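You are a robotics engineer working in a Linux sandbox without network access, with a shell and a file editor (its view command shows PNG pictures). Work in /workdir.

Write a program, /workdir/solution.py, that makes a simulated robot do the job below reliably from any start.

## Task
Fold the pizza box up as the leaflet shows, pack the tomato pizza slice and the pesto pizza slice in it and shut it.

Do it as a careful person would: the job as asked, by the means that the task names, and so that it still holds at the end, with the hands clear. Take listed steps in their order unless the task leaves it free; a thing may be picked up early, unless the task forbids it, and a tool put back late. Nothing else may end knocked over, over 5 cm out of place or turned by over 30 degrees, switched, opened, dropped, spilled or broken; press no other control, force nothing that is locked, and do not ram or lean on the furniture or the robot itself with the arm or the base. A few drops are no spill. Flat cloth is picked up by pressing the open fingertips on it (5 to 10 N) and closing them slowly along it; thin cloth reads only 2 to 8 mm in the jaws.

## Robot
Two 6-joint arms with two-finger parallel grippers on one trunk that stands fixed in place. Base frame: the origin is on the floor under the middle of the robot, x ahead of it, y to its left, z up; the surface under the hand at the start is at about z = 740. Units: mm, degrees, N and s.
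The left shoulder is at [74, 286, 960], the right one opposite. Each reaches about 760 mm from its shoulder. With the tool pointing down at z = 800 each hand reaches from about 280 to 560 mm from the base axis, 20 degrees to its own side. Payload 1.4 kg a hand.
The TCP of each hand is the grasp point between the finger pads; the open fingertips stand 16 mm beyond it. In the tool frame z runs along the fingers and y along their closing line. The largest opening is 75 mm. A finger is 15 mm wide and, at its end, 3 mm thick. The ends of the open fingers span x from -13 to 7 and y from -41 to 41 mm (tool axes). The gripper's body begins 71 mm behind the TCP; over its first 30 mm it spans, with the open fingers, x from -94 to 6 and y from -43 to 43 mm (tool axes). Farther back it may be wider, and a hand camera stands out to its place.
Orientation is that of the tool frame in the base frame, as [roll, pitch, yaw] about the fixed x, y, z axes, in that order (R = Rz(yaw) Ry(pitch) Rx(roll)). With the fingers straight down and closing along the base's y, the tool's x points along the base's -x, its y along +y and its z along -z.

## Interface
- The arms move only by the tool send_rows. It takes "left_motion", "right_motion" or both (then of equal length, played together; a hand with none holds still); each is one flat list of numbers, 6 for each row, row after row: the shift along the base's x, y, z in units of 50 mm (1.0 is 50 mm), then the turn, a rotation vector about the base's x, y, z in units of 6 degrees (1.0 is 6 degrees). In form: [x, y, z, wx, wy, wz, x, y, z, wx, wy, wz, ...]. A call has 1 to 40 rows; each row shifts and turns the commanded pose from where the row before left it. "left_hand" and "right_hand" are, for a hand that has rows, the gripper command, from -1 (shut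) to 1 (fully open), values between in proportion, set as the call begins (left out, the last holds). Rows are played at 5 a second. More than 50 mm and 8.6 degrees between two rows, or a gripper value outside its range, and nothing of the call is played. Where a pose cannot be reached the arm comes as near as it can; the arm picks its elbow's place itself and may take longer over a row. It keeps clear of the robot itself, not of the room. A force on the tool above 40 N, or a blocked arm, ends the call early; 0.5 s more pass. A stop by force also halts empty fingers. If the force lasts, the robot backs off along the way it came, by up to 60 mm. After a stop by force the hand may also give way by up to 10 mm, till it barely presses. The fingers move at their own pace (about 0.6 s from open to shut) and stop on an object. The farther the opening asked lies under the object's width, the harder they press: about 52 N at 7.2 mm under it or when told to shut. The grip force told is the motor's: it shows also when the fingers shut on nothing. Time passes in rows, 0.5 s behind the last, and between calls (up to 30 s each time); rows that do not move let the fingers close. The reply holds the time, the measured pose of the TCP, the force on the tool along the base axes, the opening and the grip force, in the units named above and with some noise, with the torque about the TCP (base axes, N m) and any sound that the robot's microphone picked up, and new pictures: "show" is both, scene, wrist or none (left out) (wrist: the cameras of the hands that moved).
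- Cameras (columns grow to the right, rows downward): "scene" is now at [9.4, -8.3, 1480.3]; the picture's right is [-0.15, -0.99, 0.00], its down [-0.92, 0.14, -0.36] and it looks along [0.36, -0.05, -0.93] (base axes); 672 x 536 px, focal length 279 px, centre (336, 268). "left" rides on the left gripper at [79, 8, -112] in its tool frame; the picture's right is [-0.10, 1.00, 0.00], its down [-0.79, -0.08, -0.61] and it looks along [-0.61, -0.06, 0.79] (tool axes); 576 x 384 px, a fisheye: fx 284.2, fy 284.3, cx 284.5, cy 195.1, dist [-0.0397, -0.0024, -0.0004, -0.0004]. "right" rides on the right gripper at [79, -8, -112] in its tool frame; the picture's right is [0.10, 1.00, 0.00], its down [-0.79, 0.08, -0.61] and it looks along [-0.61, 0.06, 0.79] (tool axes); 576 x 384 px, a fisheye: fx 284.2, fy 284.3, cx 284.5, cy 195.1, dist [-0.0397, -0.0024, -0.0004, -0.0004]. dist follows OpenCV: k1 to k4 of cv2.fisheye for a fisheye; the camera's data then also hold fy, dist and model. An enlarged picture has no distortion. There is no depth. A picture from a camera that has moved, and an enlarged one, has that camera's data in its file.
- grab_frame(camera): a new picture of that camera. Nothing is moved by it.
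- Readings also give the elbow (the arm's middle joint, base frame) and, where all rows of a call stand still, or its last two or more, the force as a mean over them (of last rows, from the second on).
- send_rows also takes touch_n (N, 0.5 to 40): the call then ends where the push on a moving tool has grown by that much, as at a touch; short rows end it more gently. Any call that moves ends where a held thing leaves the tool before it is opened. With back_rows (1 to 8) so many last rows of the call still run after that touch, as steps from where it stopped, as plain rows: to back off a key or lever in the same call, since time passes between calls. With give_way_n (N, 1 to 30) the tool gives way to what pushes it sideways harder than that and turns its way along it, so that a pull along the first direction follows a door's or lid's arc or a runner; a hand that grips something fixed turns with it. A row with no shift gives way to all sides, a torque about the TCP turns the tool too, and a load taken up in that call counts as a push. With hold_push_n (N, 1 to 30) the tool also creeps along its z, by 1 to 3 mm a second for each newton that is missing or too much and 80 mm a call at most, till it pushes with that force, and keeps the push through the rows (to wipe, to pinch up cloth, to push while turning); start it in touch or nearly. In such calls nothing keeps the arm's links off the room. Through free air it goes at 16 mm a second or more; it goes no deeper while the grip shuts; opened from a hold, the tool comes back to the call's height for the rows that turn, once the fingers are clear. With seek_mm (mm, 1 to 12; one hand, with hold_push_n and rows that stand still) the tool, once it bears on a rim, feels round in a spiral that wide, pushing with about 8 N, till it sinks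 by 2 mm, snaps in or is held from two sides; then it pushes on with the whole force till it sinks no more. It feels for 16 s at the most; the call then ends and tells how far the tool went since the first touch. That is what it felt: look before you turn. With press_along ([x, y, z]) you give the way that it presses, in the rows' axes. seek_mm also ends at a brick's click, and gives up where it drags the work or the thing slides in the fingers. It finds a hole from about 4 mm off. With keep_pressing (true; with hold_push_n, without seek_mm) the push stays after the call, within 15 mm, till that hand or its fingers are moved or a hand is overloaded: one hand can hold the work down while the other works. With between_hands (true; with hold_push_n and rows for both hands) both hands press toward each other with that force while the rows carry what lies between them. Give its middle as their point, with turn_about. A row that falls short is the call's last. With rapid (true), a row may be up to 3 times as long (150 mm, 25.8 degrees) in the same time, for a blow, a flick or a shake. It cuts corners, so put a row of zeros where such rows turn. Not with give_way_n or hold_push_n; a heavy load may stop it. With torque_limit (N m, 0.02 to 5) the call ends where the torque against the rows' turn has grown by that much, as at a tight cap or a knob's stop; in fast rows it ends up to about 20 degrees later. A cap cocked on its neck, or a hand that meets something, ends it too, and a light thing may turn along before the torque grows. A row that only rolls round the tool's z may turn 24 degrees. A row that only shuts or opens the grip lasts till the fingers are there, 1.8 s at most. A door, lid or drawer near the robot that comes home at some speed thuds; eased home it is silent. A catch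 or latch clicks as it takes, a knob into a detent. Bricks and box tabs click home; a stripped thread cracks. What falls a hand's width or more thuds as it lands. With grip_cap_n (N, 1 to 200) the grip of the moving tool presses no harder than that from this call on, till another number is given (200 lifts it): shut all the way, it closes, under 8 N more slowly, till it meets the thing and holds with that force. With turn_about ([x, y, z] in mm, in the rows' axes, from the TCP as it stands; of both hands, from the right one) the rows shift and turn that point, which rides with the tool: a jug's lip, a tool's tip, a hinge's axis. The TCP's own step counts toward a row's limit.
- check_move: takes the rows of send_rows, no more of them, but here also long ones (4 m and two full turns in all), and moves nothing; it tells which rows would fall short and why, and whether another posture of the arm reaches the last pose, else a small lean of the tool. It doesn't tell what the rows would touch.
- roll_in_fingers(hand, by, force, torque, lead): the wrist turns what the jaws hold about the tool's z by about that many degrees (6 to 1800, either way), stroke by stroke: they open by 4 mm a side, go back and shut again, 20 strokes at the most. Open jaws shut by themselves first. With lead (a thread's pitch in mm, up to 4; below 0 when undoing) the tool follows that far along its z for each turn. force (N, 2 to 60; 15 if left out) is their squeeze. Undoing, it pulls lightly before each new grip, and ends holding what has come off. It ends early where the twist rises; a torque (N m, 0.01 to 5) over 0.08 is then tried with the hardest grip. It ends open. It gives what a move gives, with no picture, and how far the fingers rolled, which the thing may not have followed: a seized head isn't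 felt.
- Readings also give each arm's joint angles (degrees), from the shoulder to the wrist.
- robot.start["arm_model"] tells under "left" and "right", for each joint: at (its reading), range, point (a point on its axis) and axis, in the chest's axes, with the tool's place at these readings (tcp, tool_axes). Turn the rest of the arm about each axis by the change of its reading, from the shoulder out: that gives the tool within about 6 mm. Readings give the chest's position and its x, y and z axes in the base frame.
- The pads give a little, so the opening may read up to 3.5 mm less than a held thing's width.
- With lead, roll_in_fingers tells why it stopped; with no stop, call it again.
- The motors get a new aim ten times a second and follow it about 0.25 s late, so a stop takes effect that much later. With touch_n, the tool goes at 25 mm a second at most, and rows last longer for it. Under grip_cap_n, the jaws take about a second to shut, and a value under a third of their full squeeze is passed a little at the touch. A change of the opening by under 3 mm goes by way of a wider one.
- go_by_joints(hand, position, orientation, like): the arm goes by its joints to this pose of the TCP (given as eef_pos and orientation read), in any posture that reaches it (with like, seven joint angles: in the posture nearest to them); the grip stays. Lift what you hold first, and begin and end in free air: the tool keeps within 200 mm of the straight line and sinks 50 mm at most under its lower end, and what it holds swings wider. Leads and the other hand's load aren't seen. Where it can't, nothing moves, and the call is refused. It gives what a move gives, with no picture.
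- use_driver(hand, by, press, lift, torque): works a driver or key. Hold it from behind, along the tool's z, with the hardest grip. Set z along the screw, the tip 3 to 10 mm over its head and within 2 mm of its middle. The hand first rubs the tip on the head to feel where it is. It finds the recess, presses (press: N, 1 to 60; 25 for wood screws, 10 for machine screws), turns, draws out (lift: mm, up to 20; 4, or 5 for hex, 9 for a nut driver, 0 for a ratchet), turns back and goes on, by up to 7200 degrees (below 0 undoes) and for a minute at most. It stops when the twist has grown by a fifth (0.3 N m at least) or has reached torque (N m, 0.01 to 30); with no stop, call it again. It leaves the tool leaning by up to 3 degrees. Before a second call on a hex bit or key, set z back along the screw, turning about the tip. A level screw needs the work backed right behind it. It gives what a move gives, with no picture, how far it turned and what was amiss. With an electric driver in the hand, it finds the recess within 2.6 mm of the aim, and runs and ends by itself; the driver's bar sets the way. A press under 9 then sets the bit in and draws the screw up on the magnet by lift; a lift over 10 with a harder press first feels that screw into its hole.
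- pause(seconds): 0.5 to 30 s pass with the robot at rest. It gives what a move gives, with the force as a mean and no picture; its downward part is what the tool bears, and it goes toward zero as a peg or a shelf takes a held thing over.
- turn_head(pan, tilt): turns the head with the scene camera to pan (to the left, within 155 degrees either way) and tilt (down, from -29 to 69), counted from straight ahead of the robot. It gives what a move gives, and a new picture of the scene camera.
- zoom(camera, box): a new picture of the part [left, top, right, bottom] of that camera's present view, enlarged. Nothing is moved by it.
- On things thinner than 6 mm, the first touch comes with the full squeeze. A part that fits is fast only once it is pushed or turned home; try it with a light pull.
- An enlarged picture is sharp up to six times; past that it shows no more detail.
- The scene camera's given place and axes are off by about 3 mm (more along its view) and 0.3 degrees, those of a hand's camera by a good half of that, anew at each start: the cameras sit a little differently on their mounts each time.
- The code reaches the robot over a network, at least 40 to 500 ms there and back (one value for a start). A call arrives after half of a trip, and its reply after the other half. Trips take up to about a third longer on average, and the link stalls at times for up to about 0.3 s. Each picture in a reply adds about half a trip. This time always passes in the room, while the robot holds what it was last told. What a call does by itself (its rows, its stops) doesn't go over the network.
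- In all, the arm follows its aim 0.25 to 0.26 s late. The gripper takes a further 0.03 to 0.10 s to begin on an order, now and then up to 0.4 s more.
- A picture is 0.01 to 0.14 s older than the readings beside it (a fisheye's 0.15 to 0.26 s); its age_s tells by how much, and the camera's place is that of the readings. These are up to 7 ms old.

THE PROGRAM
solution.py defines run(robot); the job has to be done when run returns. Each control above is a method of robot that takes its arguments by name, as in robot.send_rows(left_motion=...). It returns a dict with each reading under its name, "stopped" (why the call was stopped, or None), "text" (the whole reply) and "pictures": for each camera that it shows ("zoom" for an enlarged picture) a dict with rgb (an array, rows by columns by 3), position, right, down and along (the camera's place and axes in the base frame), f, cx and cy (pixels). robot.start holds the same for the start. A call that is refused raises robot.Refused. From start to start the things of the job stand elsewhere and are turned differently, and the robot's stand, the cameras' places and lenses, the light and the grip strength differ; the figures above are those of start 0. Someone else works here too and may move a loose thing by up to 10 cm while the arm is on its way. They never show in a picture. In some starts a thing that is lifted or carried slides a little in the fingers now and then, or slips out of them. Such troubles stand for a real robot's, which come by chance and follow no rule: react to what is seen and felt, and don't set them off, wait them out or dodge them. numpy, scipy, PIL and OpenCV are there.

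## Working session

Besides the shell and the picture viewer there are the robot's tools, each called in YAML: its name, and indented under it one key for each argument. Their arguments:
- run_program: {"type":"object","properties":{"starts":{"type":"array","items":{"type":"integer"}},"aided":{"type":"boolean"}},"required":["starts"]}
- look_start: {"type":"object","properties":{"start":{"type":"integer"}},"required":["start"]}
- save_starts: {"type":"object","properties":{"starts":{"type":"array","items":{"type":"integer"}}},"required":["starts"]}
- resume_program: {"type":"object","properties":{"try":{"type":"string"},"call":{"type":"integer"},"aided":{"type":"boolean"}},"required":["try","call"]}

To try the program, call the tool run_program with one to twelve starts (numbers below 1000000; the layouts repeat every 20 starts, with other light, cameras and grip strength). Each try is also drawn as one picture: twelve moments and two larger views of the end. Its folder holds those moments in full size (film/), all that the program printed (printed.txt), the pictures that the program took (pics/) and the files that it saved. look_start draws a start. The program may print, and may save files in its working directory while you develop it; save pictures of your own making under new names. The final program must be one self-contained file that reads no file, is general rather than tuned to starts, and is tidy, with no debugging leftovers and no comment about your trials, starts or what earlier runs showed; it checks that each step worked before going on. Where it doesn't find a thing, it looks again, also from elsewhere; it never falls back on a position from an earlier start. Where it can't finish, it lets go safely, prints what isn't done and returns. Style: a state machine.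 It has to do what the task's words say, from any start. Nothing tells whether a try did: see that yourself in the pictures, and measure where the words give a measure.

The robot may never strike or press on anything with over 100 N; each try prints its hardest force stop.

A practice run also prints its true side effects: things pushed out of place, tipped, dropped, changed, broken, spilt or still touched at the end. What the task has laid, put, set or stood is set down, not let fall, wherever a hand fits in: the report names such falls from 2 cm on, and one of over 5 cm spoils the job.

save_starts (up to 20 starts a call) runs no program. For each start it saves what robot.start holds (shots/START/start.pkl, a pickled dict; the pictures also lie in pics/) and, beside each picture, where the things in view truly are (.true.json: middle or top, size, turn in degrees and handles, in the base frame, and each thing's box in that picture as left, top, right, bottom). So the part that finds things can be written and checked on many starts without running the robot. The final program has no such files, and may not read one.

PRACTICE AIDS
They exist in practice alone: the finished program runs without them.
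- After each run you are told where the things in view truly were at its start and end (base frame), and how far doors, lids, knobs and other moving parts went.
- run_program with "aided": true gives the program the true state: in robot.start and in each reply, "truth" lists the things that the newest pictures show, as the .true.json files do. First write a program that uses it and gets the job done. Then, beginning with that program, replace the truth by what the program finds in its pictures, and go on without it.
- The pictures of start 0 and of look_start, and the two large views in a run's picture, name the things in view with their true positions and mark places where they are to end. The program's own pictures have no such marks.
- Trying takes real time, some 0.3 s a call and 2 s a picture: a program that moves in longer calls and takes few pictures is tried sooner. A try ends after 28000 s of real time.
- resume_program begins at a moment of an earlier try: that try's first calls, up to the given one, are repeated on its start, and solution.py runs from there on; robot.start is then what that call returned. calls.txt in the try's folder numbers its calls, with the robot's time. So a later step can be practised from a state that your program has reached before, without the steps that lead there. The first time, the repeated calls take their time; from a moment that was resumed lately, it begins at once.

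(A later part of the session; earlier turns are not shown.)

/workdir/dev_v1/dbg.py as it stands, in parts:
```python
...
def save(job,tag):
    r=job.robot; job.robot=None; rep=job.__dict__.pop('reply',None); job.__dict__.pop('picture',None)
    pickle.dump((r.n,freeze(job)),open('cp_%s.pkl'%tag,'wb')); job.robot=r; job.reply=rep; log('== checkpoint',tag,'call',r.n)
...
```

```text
truly, at the start (base frame, mm): pizza box middle [290.0, 194.0, 741.0], turned 49.0 degrees; tomato pizza slice middle [433.0, -151.0, 763.0], turned -104.0 degrees; pizza box inside top [289.0, 195.0, 743.0], turned 49.0 degrees; pesto pizza slice middle [529.0, -180.0, 763.0], turned -111.0 degrees; pizza box front wall middle [369.0, 124.0, 741.0], turned to -0.0 degrees (shut 90.0, open 0.0); pizza box right side middle [356.0, 269.0, 741.0], turned to 0.0 degrees (shut 90.0, open 0.0); pizza box wall top middle [385.0, 110.0, 741.0], turned to 0.0 degrees (shut 90.0, open 0.0); pizza box right front ear middle [435.0, 199.0, 741.0], turned to 0.0 degrees (shut 90.0, open 0.0); pizza box inner wall middle [402.0, 96.0, 741.0], turned to 0.0 degrees (shut 90.0, open 0.0); slim beaker middle [400.0, -690.0, 796.0], turned -90.0 degrees; pizza box left side middle [224.0, 119.0, 741.0], turned to 0.0 degrees (shut 90.0, open 0.0); pizza box left front ear middle [304.0, 49.0, 741.0], turned to 0.0 degrees (shut 90.0, open 0.0); pizza box back wall middle [211.0, 263.0, 741.0], turned to -0.0 degrees (shut 90.0, open 0.0); pizza box right back ear middle [277.0, 338.0, 741.0], turned to 0.0 degrees (shut 90.0, open 0.0); pizza box left back ear middle [146.0, 188.0, 741.0], turned to 0.0 degrees (shut 90.0, open 0.0); beaker ring middle [257.0, -739.0, 748.0], turned -82.0 degrees
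truly, at the end (base frame, mm): pizza box middle [347.0, 96.0, 741.0], turned 1.0 degrees; tomato pizza slice middle [309.0, 93.0, 754.0], turned -89.0 degrees; pizza box inside top [347.0, 98.0, 743.0], turned 1.0 degrees; pesto pizza slice middle [383.0, 99.0, 754.0], turned -89.0 degrees; slim beaker middle [400.0, -690.0, 796.0], turned -90.0 degrees; beaker ring middle [257.0, -739.0, 748.0], turned -82.0 degrees; pizza box left back ear middle [285.0, 179.0, 760.0], turned to 89.2 degrees (shut 90.0, open 0.0); pizza box back wall middle [346.0, 184.0, 760.0], turned to 86.6 degrees (shut 90.0, open 0.0); spacer tube middle [430.0, -800.0, 790.0], turned -90.0 degrees; pizza box right back ear middle [406.0, 181.0, 760.0], turned to 89.2 degrees (shut 90.0, open 0.0); leaflet middle [616.0, 362.0, 873.0], turned -84.0 degrees
truly, parts that move: pizza box front wall turns from 90 (shut) to 0 (open) degrees: -0 at the start, -0.1 to 90.8 on the way, 89.2 at the end; pizza box right side turns from 90 (shut) to 0 (open) degrees: 0 at the start, 0 to 142.7 on the way, 89.5 at the end; pizza box wall top turns from 90 (shut) to 0 (open) degrees: 0 at the start, 0 to 98.5 on the way, 81.3 at the end; pizza box right front ear turns from 90 (shut) to 0 (open) degrees: 0 at the start, -14.1 to 149.3 on the way, 89.5 at the end; pizza box inner wall turns from 90 (shut) to 0 (open) degrees: 0 at the start, -0.5 to 109.5 on the way, 97.5 at the end; pizza box left side turns from 90 (shut) to 0 (open) degrees: 0 at the start, 0 to 148.2 on the way, 89.6 at the end; pizza box left front ear turns from 90 (shut) to 0 (open) degrees: 0 at the start, -28.6 to 149.4 on the way, 89.5 at the end; pizza box back wall turns from 90 (shut) to 0 (open) degrees: -0 at the start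, -1 to 90.7 on the way, 86.6 at the end

start 1029: the program ran to its end; ended at 1606 s after 648 calls; force stops 1, the hardest at 40 N; side effects: none; picture: runs/112_start1029/film.png
truly, at the start (base frame, mm): pizza box middle [283.0, 131.0, 741.0], turned 10.0 degrees; tomato pizza slice middle [291.0, -133.0, 763.0], turned -141.0 degrees; pizza box inside top [283.0, 132.0, 743.0], turned 10.0 degrees; pesto pizza slice middle [350.0, -214.0, 763.0], turned -148.0 degrees; pizza box right side middle [382.0, 148.0, 741.0], turned to 0.0 degrees (shut 90.0, open 0.0); pizza box right back ear middle [364.0, 251.0, 741.0], turned to 0.0 degrees (shut 90.0, open 0.0); pizza box back wall middle [265.0, 235.0, 741.0], turned to -0.0 degrees (shut 90.0, open 0.0); serving board middle [320.0, -173.0, 746.0], turned -144.0 degrees; pizza box right front ear middle [400.0, 44.0, 741.0], turned to 0.0 degrees (shut 90.0, open 0.0); pizza box right lid wing middle [337.0, 351.0, 741.0], turned to 0.0 degrees (shut 90.0, open 0.0); pizza box front wall middle [301.0, 27.0, 741.0], turned to -0.0 degrees (shut 90.0, open 0.0); pizza box lid middle [248.0, 333.0, 741.0], turned to 0.0 degrees (shut 90.0, open 0.0); pizza box inner wall middle [309.0, -16.0, 741.0], turned to 0.0 degrees (shut 90.0, open 0.0); pizza box left side middle [184.0, 114.0, 741.0], turned to 0.0 degrees (shut 90.0, open 0.0); pizza box left back ear middle [167.0, 217.0, 741.0], turned to 0.0 degrees (shut 90.0, open 0.0); pizza box wall top middle [305.0, 6.0, 741.0], turned to 0.0 degrees (shut 90.0, open 0.0)
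truly, at the end (base frame, mm): pizza box middle [342.0, 98.0, 741.0], turned 10.0 degrees; tomato pizza slice middle [302.0, 96.0, 754.0], turned 101.0 degrees; pizza box inside top [342.0, 100.0, 743.0], turned 10.0 degrees; pesto pizza slice middle [376.0, 102.0, 754.0], turned -80.0 degrees; slim beaker middle [400.0, -740.0, 796.0], turned -90.0 degrees; beaker ring middle [257.0, -789.0, 748.0], turned -82.0 degrees; pizza box back wall middle [326.0, 184.0, 760.0], turned to 86.6 degrees (shut 90.0, open 0.0); pizza box left back ear middle [268.0, 169.0, 760.0], turned to 89.2 degrees (shut 90.0, open 0.0); pizza box right back ear middle [387.0, 191.0, 760.0], turned to 89.2 degrees (shut 90.0, open 0.0); serving board middle [321.0, -173.0, 746.0], turned -144.0 degrees; spacer tube middle [430.0, -850.0, 790.0], turned -90.0 degrees
truly, parts that move: pizza box right side turns from 90 (shut) to 0 (open) degrees: 0 at the start, 0 to 138.8 on the way, 89.5 at the end; pizza box right back ear turns from 90 (shut) to 0 (open) degrees: 0 at the start, -8.3 to 134.4 on the way, 89.2 at the end; pizza box back wall turns from 90 (shut) to 0 (open) degrees: -0 at the start, -0.3 to 90.7 on the way, 86.6 at the end; pizza box right front ear turns from 90 (shut) to 0 (open) degrees: 0 at the start, -8.3 to 149.5 on the way, 89.5 at the end; pizza box right lid wing turns from 90 (shut) to 0 (open) degrees: 0 at the start, 0 to 157.5 on the way, 93.3 at the end; pizza box front wall turns from 90 (shut) to 0 (open) degrees: -0 at the start, -0.1 to 90.7 on the way, 89.2 at the end; pizza box lid turns from 90 (shut) to 0 (open) degrees: 0 at the start, -0.5 to 95.7 on the way, 95.7 at the end; pizza box inner wall turns from 90 (shut) to 0 (open) degrees: 0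 at the start, -0.3 to 110.3 on the way, 97.2 at the end

start 1030: the program ran to its end; ended at 1418 s after 523 calls; force stops 0; side effects: none; picture: runs/112_start1030/film.png
truly, at the start (base frame, mm): pizza box middle [303.0, 47.0, 741.0], turned -16.0 degrees; tomato pizza slice middle [360.0, -261.0, 763.0], turned 93.0 degrees; pizza box inside top [304.0, 49.0, 743.0], turned -16.0 degrees; pesto pizza slice middle [260.0, -262.0, 763.0], turned 86.0 degrees; serving board middle [310.0, -261.0, 746.0], turned 90.0 degrees; pizza box left side middle [207.0, 74.0, 741.0], turned to 0.0 degrees (shut 90.0, open 0.0); pizza box back wall middle [332.0, 148.0, 741.0], turned to -0.0 degrees (shut 90.0, open 0.0); pizza box left back ear middle [236.0, 175.0, 741.0], turned to 0.0 degrees (shut 90.0, open 0.0); pizza box front wall middle [274.0, -54.0, 741.0], turned to -0.0 degrees (shut 90.0, open 0.0); pizza box left front ear middle [178.0, -27.0, 741.0], turned to 0.0 degrees (shut 90.0, open 0.0); pizza box right side middle [400.0, 19.0, 741.0], turned to 0.0 degrees (shut 90.0, open 0.0); pizza box inner wall middle [263.0, -96.0, 741.0], turned to 0.0 degrees (shut 90.0, open 0.0); pizza box right front ear middle [370.0, -82.0, 741.0], turned to 0.0 degrees (shut 90.0, open 0.0); pizza box wall top middle [268.0, -75.0, 741.0], turned to 0.0 degrees (shut 90.0, open 0.0); pizza box right back ear middle [428.0, 120.0, 741.0], turned to 0.0 degrees (shut 90.0, open 0.0); pizza box lid middle [360.0, 244.0, 741.0], turned to 0.0 degrees (shut 90.0, open 0.0)
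truly, at the end (base frame, mm): pizza box middle [346.0, 110.0, 741.0], turned 1.0 degrees; tomato pizza slice middle [385.0, 113.0, 754.0], turned 91.0 degrees; pizza box inside top [346.0, 112.0, 743.0], turned 1.0 degrees; pesto pizza slice middle [312.0, 112.0, 754.0], turned 92.0 degrees; serving board middle [311.0, -261.0, 746.0], turned 90.0 degrees; pizza box left back ear middle [284.0, 192.0, 760.0], turned to 89.2 degrees (shut 90.0, open 0.0); pizza box back wall middle [345.0, 198.0, 760.0], turned to 86.6 degrees (shut 90.0, open 0.0); pizza box right back ear middle [405.0, 195.0, 760.0], turned to 89.2 degrees (shut 90.0, open 0.0); slim beaker middle [400.0, -840.0, 796.0], turned -90.0 degrees; pizza box left lid wing middle [269.0, 114.0, 761.0], turned to 89.0 degrees (shut 90.0, open 0.0)
truly, parts that move: pizza box left side turns from 90 (shut) to 0 (open) degrees: 0 at the start, 0 to 145.7 on the way, 89.5 at the end; pizza box back wall turns from 90 (shut) to 0 (open) degrees: -0 at the start, -0.4 to 90.7 on the way, 86.6 at the end; pizza box left back ear turns from 90 (shut) to 0 (open) degrees: 0 at the start, -22.5 to 147.9 on the way, 89.2 at the end; pizza box front wall turns from 90 (shut) to 0 (open) degrees: -0 at the start, -0.1 to 90.8 on the way, 89.2 at the end; pizza box left front ear turns from 90 (shut) to 0 (open) degrees: 0 at the start, -22.5 to 149.6 on the way, 89.5 at the end; pizza box right side turns from 90 (shut) to 0 (open) degrees: 0 at the start, 0 to 151.9 on the way, 89.5 at the end; pizza box inner wall turns from 90 (shut) to 0 (open) degrees: 0 at the start, -0.3 to 110.2 on the way, 97.7 at the end; pizza box right front ear turns from 90 (shut) to 0 (open) degrees: 0 at the start, -51 to 136.7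 on the way, 89.4 at the end

start 1031: the program ran to its end; ended at 1430 s after 527 calls; force stops 0; side effects: none; picture: runs/112_start1031/film.png
truly, at the start (base frame, mm): pizza box middle [311.0, 158.0, 741.0], turned 20.0 degrees; tomato pizza slice middle [493.0, -205.0, 763.0], turned 104.0 degrees; pizza box inside top [310.0, 159.0, 743.0], turned 20.0 degrees; pesto pizza slice middle [395.0, -224.0, 763.0], turned 97.0 degrees; pizza box left side middle [217.0, 123.0, 741.0], turned to 0.0 degrees (shut 90.0, open 0.0); pizza box left front ear middle [254.0, 24.0, 741.0], turned to 0.0 degrees (shut 90.0, open 0.0); pizza box front wall middle [348.0, 59.0, 741.0], turned to -0.0 degrees (shut 90.0, open 0.0); pizza box wall top middle [355.0, 38.0, 741.0], turned to 0.0 degrees (shut 90.0, open 0.0); slim beaker middle [450.0, -740.0, 796.0], turned -90.0 degrees; pizza box left back ear middle [181.0, 221.0, 741.0], turned to 0.0 degrees (shut 90.0, open 0.0); pizza box inner wall middle [363.0, 18.0, 741.0], turned to 0.0 degrees (shut 90.0, open 0.0); pizza box back wall middle [275.0, 257.0, 741.0], turned to -0.0 degrees (shut 90.0, open 0.0); pizza box right side middle [405.0, 192.0, 741.0], turned to 0.0 degrees (shut 90.0, open 0.0); pizza box right front ear middle [441.0, 93.0, 741.0], turned to 0.0 degrees (shut 90.0, open 0.0); pizza box right back ear middle [369.0, 290.0, 741.0], turned to 0.0 degrees (shut 90.0, open 0.0); beaker ring middle [307.0, -789.0, 748.0], turned -82.0 degrees
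truly, at the end (base frame, mm): pizza box middle [334.0, 100.0, 741.0], turned 0.0 degrees; tomato pizza slice middle [299.0, 102.0, 754.0], turned 90.0 degrees; pizza box inside top [334.0, 101.0, 743.0], turned 0.0 degrees; pesto pizza slice middle [370.0, 104.0, 754.0], turned 90.0 degrees; beaker ring middle [307.0, -789.0, 748.0], turned -82.0 degrees; slim beaker middle [450.0, -740.0, 796.0], turned -90.0 degrees; pizza box left back ear middle [274.0, 183.0, 760.0], turned to 89.2 degrees (shut 90.0, open 0.0); pizza box back wall middle [334.0, 187.0, 760.0], turned to 86.4 degrees (shut 90.0, open 0.0); pizza box right back ear middle [394.0, 183.0, 760.0], turned to 89.2 degrees (shut 90.0, open 0.0); serving board middle [444.0, -215.0, 746.0], turned 101.0 degrees
truly, parts that move: pizza box left side turns from 90 (shut) to 0 (open) degrees: 0 at the start, 0 to 146.3 on the way, 89.5 at the end; pizza box left front ear turns from 90 (shut) to 0 (open) degrees: 0 at the start, -25.8 to 149.5 on the way, 89.5 at the end; pizza box front wall turns from 90 (shut) to 0 (open) degrees: -0 at the start, -0.1 to 90.9 on the way, 89.2 at the end; pizza box wall top turns from 90 (shut) to 0 (open) degrees: 0 at the start, 0 to 98.1 on the way, 81.2 at the end; pizza box left back ear turns from 90 (shut) to 0 (open) degrees: 0 at the start, -25.8 to 147.2 on the way, 89.2 at the end; pizza box inner wall turns from 90 (shut) to 0 (open) degrees: 0 at the start, -0.1 to 111.2 on the way, 97.5 at the end; pizza box back wall turns from 90 (shut) to 0 (open) degrees: -0 at the start, -0.4 to 90.7 on the way, 86.4 at the end; pizza box right side turns from 90 (shut) to 0 (open) degrees: 0 at the start, -0.1 to 148.2 on the way, 89.7 at the end
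lid_edges: the arm fell short of a pose

start 1032: the program ran to its end; ended at 1370 s after 513 calls; force stops 3, the hardest at 40 N; side effects: none; picture: runs/112_start1032/film.png
truly, at the start (base frame, mm): pizza box middle [413.0, 233.0, 741.0], turned -30.0 degrees; tomato pizza slice middle [512.0, -158.0, 763.0], turned -128.0 degrees; pizza box inside top [414.0, 234.0, 743.0], turned -30.0 degrees; pesto pizza slice middle [587.0, -223.0, 763.0], turned -135.0 degrees; pizza box front wall middle [360.0, 141.0, 741.0], turned to -0.0 degrees (shut 90.0, open 0.0); pizza box left front ear middle [273.0, 190.0, 741.0], turned to 0.0 degrees (shut 90.0, open 0.0); pizza box wall top middle [350.0, 122.0, 741.0], turned to 0.0 degrees (shut 90.0, open 0.0); pizza box left side middle [326.0, 283.0, 741.0], turned to 0.0 degrees (shut 90.0, open 0.0); pizza box inner wall middle [339.0, 104.0, 741.0], turned to 0.0 degrees (shut 90.0, open 0.0); pizza box right front ear middle [447.0, 91.0, 741.0], turned to 0.0 degrees (shut 90.0, open 0.0); pizza box right side middle [500.0, 183.0, 741.0], turned to 0.0 degrees (shut 90.0, open 0.0); pizza box back wall middle [465.0, 324.0, 741.0], turned to -0.0 degrees (shut 90.0, open 0.0); pizza box left back ear middle [378.0, 373.0, 741.0], turned to 0.0 degrees (shut 90.0, open 0.0); pizza box right back ear middle [551.0, 274.0, 741.0], turned to 0.0 degrees (shut 90.0, open 0.0); slim beaker middle [450.0, -690.0, 796.0], turned -90.0 degrees; pizza box lid middle [515.0, 411.0, 741.0], turned to 0.0 degrees (shut 90.0, open 0.0)
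truly, at the end (base frame, mm): pizza box middle [339.0, 97.0, 741.0], turned 0.0 degrees; tomato pizza slice middle [304.0, 100.0, 754.0], turned -90.0 degrees; pizza box inside top [339.0, 99.0, 743.0], turned 0.0 degrees; pesto pizza slice middle [376.0, 110.0, 754.0], turned -89.0 degrees; beaker ring middle [307.0, -739.0, 748.0], turned -82.0 degrees; slim beaker middle [450.0, -690.0, 796.0], turned -90.0 degrees; pizza box left back ear middle [278.0, 180.0, 760.0], turned to 89.2 degrees (shut 90.0, open 0.0); pizza box back wall middle [339.0, 185.0, 760.0], turned to 86.7 degrees (shut 90.0, open 0.0); pizza box right back ear middle [399.0, 181.0, 760.0], turned to 89.2 degrees (shut 90.0, open 0.0); spacer tube middle [480.0, -800.0, 790.0], turned -90.0 degrees
truly, parts that move: pizza box front wall turns from 90 (shut) to 0 (open) degrees: -0 at the start, -0.2 to 90.7 on the way, 89.2 at the end; pizza box left front ear turns from 90 (shut) to 0 (open) degrees: 0 at the start, -31.8 to 149.2 on the way, 89.5 at the end; pizza box wall top turns from 90 (shut) to 0 (open) degrees: 0 at the start, 0 to 98.4 on the way, 81.2 at the end; pizza box left side turns from 90 (shut) to 0 (open) degrees: 0 at the start, 0 to 147.1 on the way, 89.5 at the end; pizza box inner wall turns from 90 (shut) to 0 (open) degrees: 0 at the start, -1.4 to 110.5 on the way, 97.6 at the end; pizza box right front ear turns from 90 (shut) to 0 (open) degrees: 0 at the start, -27.8 to 144.6 on the way, 89.5 at the end; pizza box right side turns from 90 (shut) to 0 (open) degrees: 0 at the start, 0 to 147.9 on the way, 89.5 at the end; pizza box back wall turns from 90 (shut) to 0 (open) degrees: -0 at the start, -0.9 to 90.7 on the way, 86.7 at the end

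start 1033: the program ran to its end; ended at 2351 s after 897 calls; force stops 3, the hardest at 40 N; side effects: none; picture: runs/112_start1033/film.png
truly, at the start (base frame, mm): pizza box middle [392.0, 174.0, 741.0], turned 14.0 degrees; tomato pizza slice middle [507.0, -149.0, 763.0], turned 128.0 degrees; pizza box inside top [392.0, 176.0, 743.0], turned 14.0 degrees; pesto pizza slice middle [425.0, -206.0, 763.0], turned 121.0 degrees; pizza box left side middle [295.0, 150.0, 741.0], turned to 0.0 degrees (shut 90.0, open 0.0); pizza box left front ear middle [321.0, 47.0, 741.0], turned to 0.0 degrees (shut 90.0, open 0.0); pizza box front wall middle [417.0, 72.0, 741.0], turned to -0.0 degrees (shut 90.0, open 0.0); pizza box left back ear middle [270.0, 251.0, 741.0], turned to 0.0 degrees (shut 90.0, open 0.0); pizza box wall top middle [423.0, 50.0, 741.0], turned to 0.0 degrees (shut 90.0, open 0.0); pizza box back wall middle [367.0, 276.0, 741.0], turned to -0.0 degrees (shut 90.0, open 0.0); pizza box inner wall middle [428.0, 30.0, 741.0], turned to 0.0 degrees (shut 90.0, open 0.0); pizza box right side middle [489.0, 198.0, 741.0], turned to 0.0 degrees (shut 90.0, open 0.0); pizza box right front ear middle [515.0, 95.0, 741.0], turned to 0.0 degrees (shut 90.0, open 0.0); pizza box right back ear middle [464.0, 299.0, 741.0], turned to 0.0 degrees (shut 90.0, open 0.0); pizza box left lid wing middle [254.0, 354.0, 741.0], turned to 0.0 degrees (shut 90.0, open 0.0); pizza box lid middle [343.0, 373.0, 741.0], turned to 0.0 degrees (shut 90.0, open 0.0)
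truly, at the end (base frame, mm): pizza box middle [346.0, 107.0, 741.0], turned 1.0 degrees; tomato pizza slice middle [310.0, 107.0, 754.0], turned -90.0 degrees; pizza box inside top [346.0, 109.0, 743.0], turned 1.0 degrees; pesto pizza slice middle [384.0, 110.0, 754.0], turned -90.0 degrees; beaker ring middle [357.0, -739.0, 748.0], turned -82.0 degrees; pizza box left back ear middle [285.0, 190.0, 760.0], turned to 89.2 degrees (shut 90.0, open 0.0); slim beaker middle [500.0, -690.0, 796.0], turned -90.0 degrees; pizza box back wall middle [345.0, 195.0, 760.0], turned to 86.9 degrees (shut 90.0, open 0.0); pizza box right back ear middle [406.0, 191.0, 760.0], turned to 89.2 degrees (shut 90.0, open 0.0); pizza box left lid wing middle [269.0, 111.0, 761.0], turned to 90.1 degrees (shut 90.0, open 0.0); pizza box left side middle [265.0, 106.0, 760.0], turned to 89.5 degrees (shut 90.0, open 0.0); pizza box lid middle [346.0, 114.0, 775.0], turned to 95.4 degrees (shut 90.0, open 0.0)
truly, parts that move: pizza box left side turns from 90 (shut) to 0 (open) degrees: 0 at the start, 0 to 146.6 on the way, 89.5 at the end; pizza box left front ear turns from 90 (shut) to 0 (open) degrees: 0 at the start, -25 to 149.6 on the way, 89.5 at the end; pizza box front wall turns from 90 (shut) to 0 (open) degrees: -0 at the start, -0.1 to 90.8 on the way, 89.2 at the end; pizza box left back ear turns from 90 (shut) to 0 (open) degrees: 0 at the start, -25.6 to 148.3 on the way, 89.2 at the end; pizza box wall top turns from 90 (shut) to 0 (open) degrees: 0 at the start, -0.1 to 98.4 on the way, 81.5 at the end; pizza box back wall turns from 90 (shut) to 0 (open) degrees: -0 at the start, -0.7 to 90.7 on the way, 86.9 at the end; pizza box inner wall turns from 90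 (shut) to 0 (open) degrees: 0 at the start, -0.5 to 108.8 on the way, 97.2 at the end; pizza box right side turns from 90 (shut) to 0 (open) degrees: 0 at the start, 0 to 142.2 on the way, 89.5 at the end

start 1034: the program ran to its end; ended at 1811 s after 661 calls; force stops 7, the hardest at 44 N; side effects: pizza lid is still touched; picture: runs/112_start1034/film.png
truly, at the start (base frame, mm): pizza box middle [363.0, 202.0, 741.0], turned -16.0 degrees; tomato pizza slice middle [617.0, -101.0, 763.0], turned 61.0 degrees; pizza box inside top [363.0, 203.0, 743.0], turned -16.0 degrees; pesto pizza slice middle [532.0, -48.0, 763.0], turned 54.0 degrees; pizza box right side middle [459.0, 174.0, 741.0], turned to 0.0 degrees (shut 90.0, open 0.0); pizza box back wall middle [392.0, 303.0, 741.0], turned to -0.0 degrees (shut 90.0, open 0.0); pizza box left side middle [266.0, 229.0, 741.0], turned to 0.0 degrees (shut 90.0, open 0.0); pizza box front wall middle [334.0, 100.0, 741.0], turned to -0.0 degrees (shut 90.0, open 0.0); pizza box wall top middle [328.0, 79.0, 741.0], turned to 0.0 degrees (shut 90.0, open 0.0); pizza box right back ear middle [487.0, 275.0, 741.0], turned to 0.0 degrees (shut 90.0, open 0.0); pizza box left back ear middle [296.0, 329.0, 741.0], turned to 0.0 degrees (shut 90.0, open 0.0); pizza box right front ear middle [430.0, 72.0, 741.0], turned to 0.0 degrees (shut 90.0, open 0.0); pizza box left front ear middle [238.0, 127.0, 741.0], turned to 0.0 degrees (shut 90.0, open 0.0); pizza box inner wall middle [322.0, 59.0, 741.0], turned to 0.0 degrees (shut 90.0, open 0.0); pizza box lid middle [419.0, 399.0, 741.0], turned to 0.0 degrees (shut 90.0, open 0.0); pizza box right lid wing middle [507.0,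 376.0, 741.0], turned to 0.0 degrees (shut 90.0, open 0.0)
truly, at the end (base frame, mm): pizza box middle [340.0, 115.0, 741.0], turned 0.0 degrees; tomato pizza slice middle [309.0, 134.0, 754.0], turned 88.0 degrees; pizza box inside top [340.0, 117.0, 743.0], turned 0.0 degrees; pesto pizza slice middle [390.0, 131.0, 754.0], turned 89.0 degrees; pizza box lid flap middle [341.0, 190.0, 913.0], turned to 68.7 degrees (shut 90.0, open 0.0); pizza box wall top middle [340.0, 31.0, 779.0], turned to 80.6 degrees (shut 90.0, open 0.0); pizza box front wall middle [340.0, 28.0, 760.0], turned to 89.3 degrees (shut 90.0, open 0.0); pizza box inner wall middle [340.0, 35.0, 761.0], turned to 98.2 degrees (shut 90.0, open 0.0); pizza box lid middle [341.0, 221.0, 831.0], turned to 87.1 degrees (shut 90.0, open 0.0); pizza box left front ear middle [281.0, 32.0, 760.0], turned to 89.5 degrees (shut 90.0, open 0.0); pizza box right lid wing middle [418.0, 206.0, 831.0], turned to 88.5 degrees (shut 90.0, open 0.0); pizza box left lid wing middle [263.0, 207.0, 831.0], turned to 85.8 degrees (shut 90.0, open 0.0); pizza box left back ear middle [280.0, 199.0, 760.0], turned to 88.3 degrees (shut 90.0, open 0.0); pizza box right back ear middle [403.0, 205.0, 761.0], turned to 69.6 degrees (shut 90.0, open 0.0); pizza box left side middle [259.0, 115.0, 760.0], turned to 90.1 degrees (shut 90.0, open 0.0); pizza box back wall middle [341.0, 220.0, 746.0], turned to 14.8 degrees (shut 90.0, open 0.0)
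truly, parts that move: pizza box right side turns from 90 (shut) to 0 (open) degrees: 0 at the start, 0 to 141 on the way, 87.9 at the end; pizza box back wall turns from 90 (shut) to 0 (open) degrees: -0 at the start, -0.9 to 40.6 on the way, 14.8 at the end; pizza box left side turns from 90 (shut) to 0 (open) degrees: 0 at the start, 0 to 149.2 on the way, 90.1 at the end; pizza box front wall turns from 90 (shut) to 0 (open) degrees: -0 at the start, -0.1 to 91 on the way, 89.3 at the end; pizza box wall top turns from 90 (shut) to 0 (open) degrees: 0 at the start, 0 to 98.2 on the way, 80.6 at the end; pizza box right back ear turns from 90 (shut) to 0 (open) degrees: 0 at the start, -14.3 to 116.7 on the way, 69.6 at the end; pizza box left back ear turns from 90 (shut) to 0 (open) degrees: 0 at the start, -41 to 148.7 on the way, 88.3 at the end; pizza box right front ear turns from 90 (shut) to 0 (open) degrees: 0 at the start, -14.4 to 146.7 on the way, 89.5 at the end
packing: the right camera does not show the box as expected
shut: the arm stopped: stopped in row 23 (left hand): the force on the tool passed its limit at 42 N (the readings are from after the stop); the commanded pose is now the measured one
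shut: the arm stopped: stopped in row 3 (left hand): the force on the tool passed its limit at 41 N (the readings are from after the stop); the commanded pose is now the measured one
shut: the arm stopped: stopped in row 23 (left hand): the force on the tool passed its limit at 40 N (the readings are from after the stop); the commanded pose is now the measured one
shut: the arm stopped: stopped in row 3 (left hand): the force on the tool passed its limit at 42 N (the readings are from after the stop); the commanded pose is now the measured one
shut: the arm stopped: stopped in row 22 (left hand): the force on the tool passed its limit at 40 N (the readings are from after the stop); the commanded pose is now the measured one
shut: the arm stopped: stopped in row 4 (left hand): the force on the tool passed its limit at 42 N (the readings are from after the stop); the commanded pose is now the measured one
shut: the arm stopped: stopped in row 3 (left hand): the force on the tool passed its limit at 44 N (the readings are from after the stop); the commanded pose is now the measured one
Not done: the lid is not shut.

start 1035: the program ran to its end; ended at 1538 s after 587 calls; force stops 0; side effects: none; picture: runs/112_start1035/film.png
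truly, at the start (base frame, mm): pizza box middle [342.0, 265.0, 741.0], turned -7.0 degrees; tomato pizza slice middle [589.0, -79.0, 763.0], turned 75.0 degrees; pizza box inside top [342.0, 267.0, 743.0], turned -7.0 degrees; pesto pizza slice middle [494.0, -47.0, 763.0], turned 68.0 degrees; pizza box front wall middle [330.0, 161.0, 741.0], turned to -0.0 degrees (shut 90.0, open 0.0); pizza box wall top middle [327.0, 139.0, 741.0], turned to 0.0 degrees (shut 90.0, open 0.0); pizza box inner wall middle [325.0, 118.0, 741.0], turned to 0.0 degrees (shut 90.0, open 0.0); pizza box right front ear middle [429.0, 149.0, 741.0], turned to 0.0 degrees (shut 90.0, open 0.0); pizza box right side middle [441.0, 254.0, 741.0], turned to 0.0 degrees (shut 90.0, open 0.0); pizza box left front ear middle [230.0, 171.0, 741.0], turned to 0.0 degrees (shut 90.0, open 0.0); pizza box left side middle [242.0, 277.0, 741.0], turned to 0.0 degrees (shut 90.0, open 0.0); pizza box back wall middle [354.0, 370.0, 741.0], turned to -0.0 degrees (shut 90.0, open 0.0); slim beaker middle [500.0, -640.0, 796.0], turned -90.0 degrees; pizza box right back ear middle [453.0, 358.0, 741.0], turned to 0.0 degrees (shut 90.0, open 0.0); pizza box left back ear middle [254.0, 380.0, 741.0], turned to 0.0 degrees (shut 90.0, open 0.0); beaker ring middle [357.0, -689.0, 748.0], turned -82.0 degrees
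truly, at the end (base frame, mm): pizza box middle [345.0, 86.0, 741.0], turned 3.0 degrees; tomato pizza slice middle [308.0, 85.0, 754.0], turned 93.0 degrees; pizza box inside top [345.0, 87.0, 743.0], turned 3.0 degrees; pesto pizza slice middle [381.0, 90.0, 754.0], turned 93.0 degrees; beaker ring middle [357.0, -689.0, 748.0], turned -82.0 degrees; slim beaker middle [500.0, -640.0, 796.0], turned -90.0 degrees; pizza box left back ear middle [280.0, 166.0, 760.0], turned to 89.2 degrees (shut 90.0, open 0.0); pizza box back wall middle [340.0, 173.0, 760.0], turned to 86.9 degrees (shut 90.0, open 0.0); spacer tube middle [530.0, -750.0, 790.0], turned -90.0 degrees; pizza box right back ear middle [401.0, 172.0, 760.0], turned to 89.2 degrees (shut 90.0, open 0.0)
truly, parts that move: pizza box front wall turns from 90 (shut) to 0 (open) degrees: -0 at the start, -0.1 to 90.7 on the way, 89.2 at the end; pizza box wall top turns from 90 (shut) to 0 (open) degrees: 0 at the start, 0 to 98.4 on the way, 81 at the end; pizza box inner wall turns from 90 (shut) to 0 (open) degrees: 0 at the start, -1.3 to 112.7 on the way, 97.7 at the end; pizza box right front ear turns from 90 (shut) to 0 (open) degrees: 0 at the start, -14.1 to 149 on the way, 89.4 at the end; pizza box right side turns from 90 (shut) to 0 (open) degrees: 0 at the start, 0 to 142.7 on the way, 89.5 at the end; pizza box left front ear turns from 90 (shut) to 0 (open) degrees: 0 at the start, -28 to 148.9 on the way, 89.5 at the end; pizza box left side turns from 90 (shut) to 0 (open) degrees: 0 at the start, 0 to 146.3 on the way, 89.5 at the end; pizza box back wall turns from 90 (shut) to 0 (open) degrees: -0 at the start, -1.1 to 90.7 on the way, 86.9 at the end
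```

```bash
cd /workdir; cmp solution.py runs/112_start1035/solution.py && echo same; python3 -c "
from PIL import Image, ImageDraw
import glob
fs=[sorted(glob.glob(d+'/film/11_*.png'))[0] for d in sorted(glob.glob('runs/112_start*'))]
W=Image.new('RGB',(4*440,3*300))
for i,f in enumerate(fs):
    im=Image.open(f).convert('RGB'); w,h=im.size
    im=im.crop((int(w*.17),int(h*.27),int(w*.83),int(h*.72))).resize((440,300),Image.LANCZOS)
    ImageDraw.Draw(im).text((4,4),f.split('/')[1],fill='red')
    W.paste(im,(i%4*440,i//4*300))
W.save('/tmp/m112.png')
"
```

```text
same
```

View /tmp/m112.png

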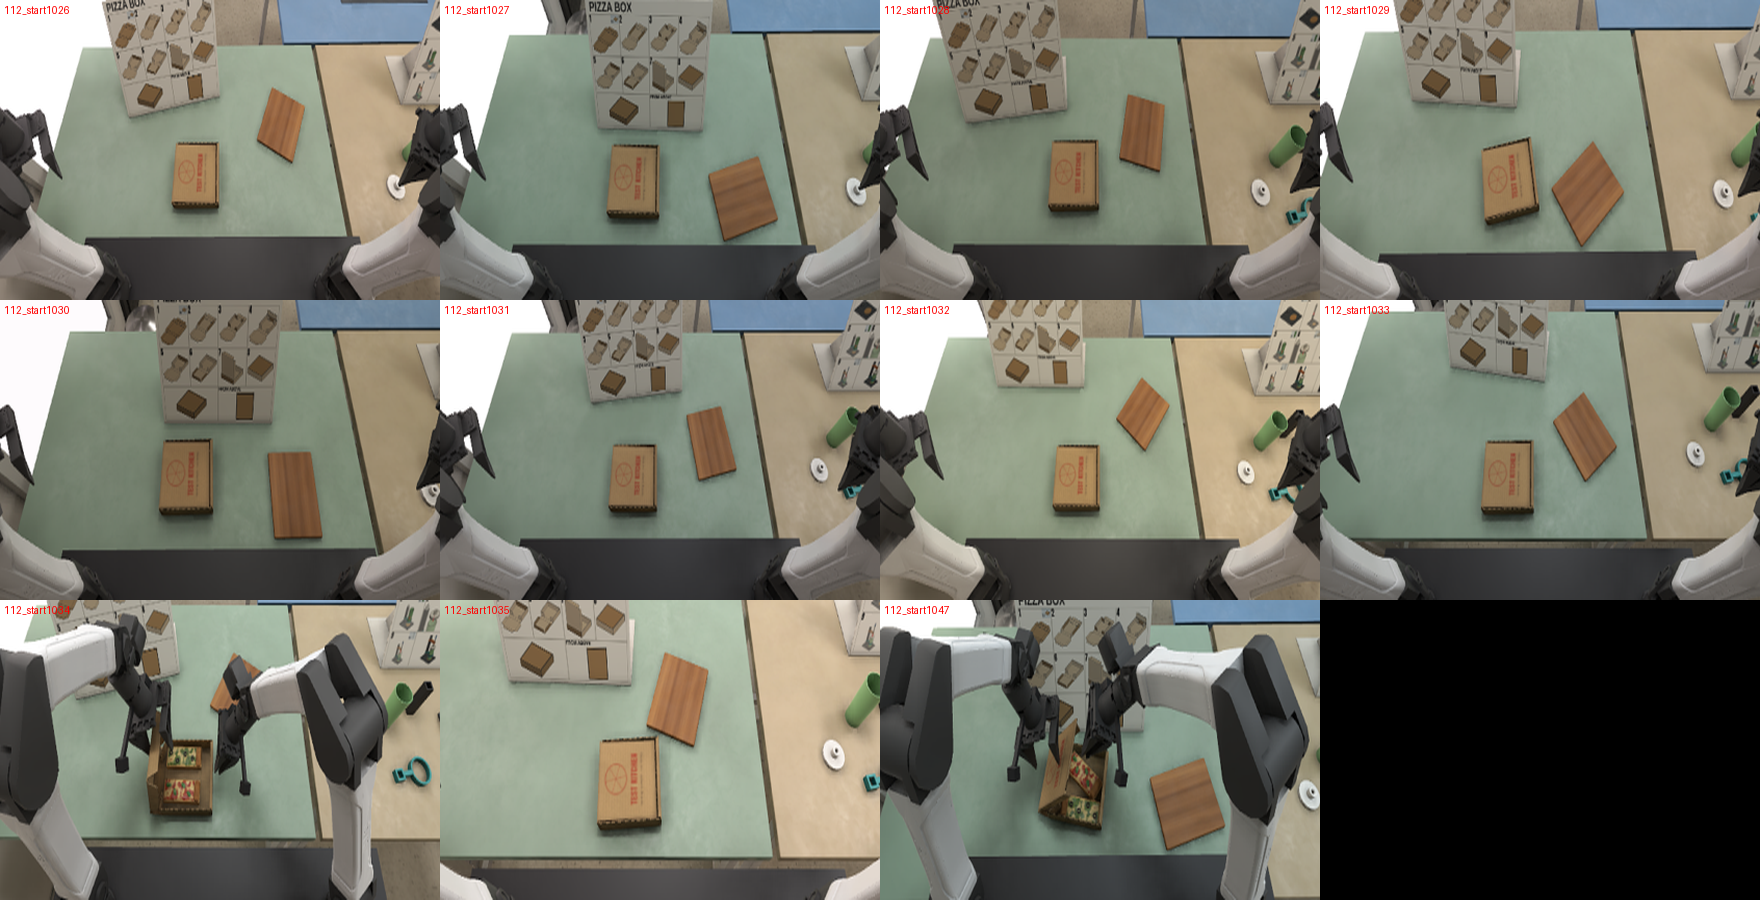

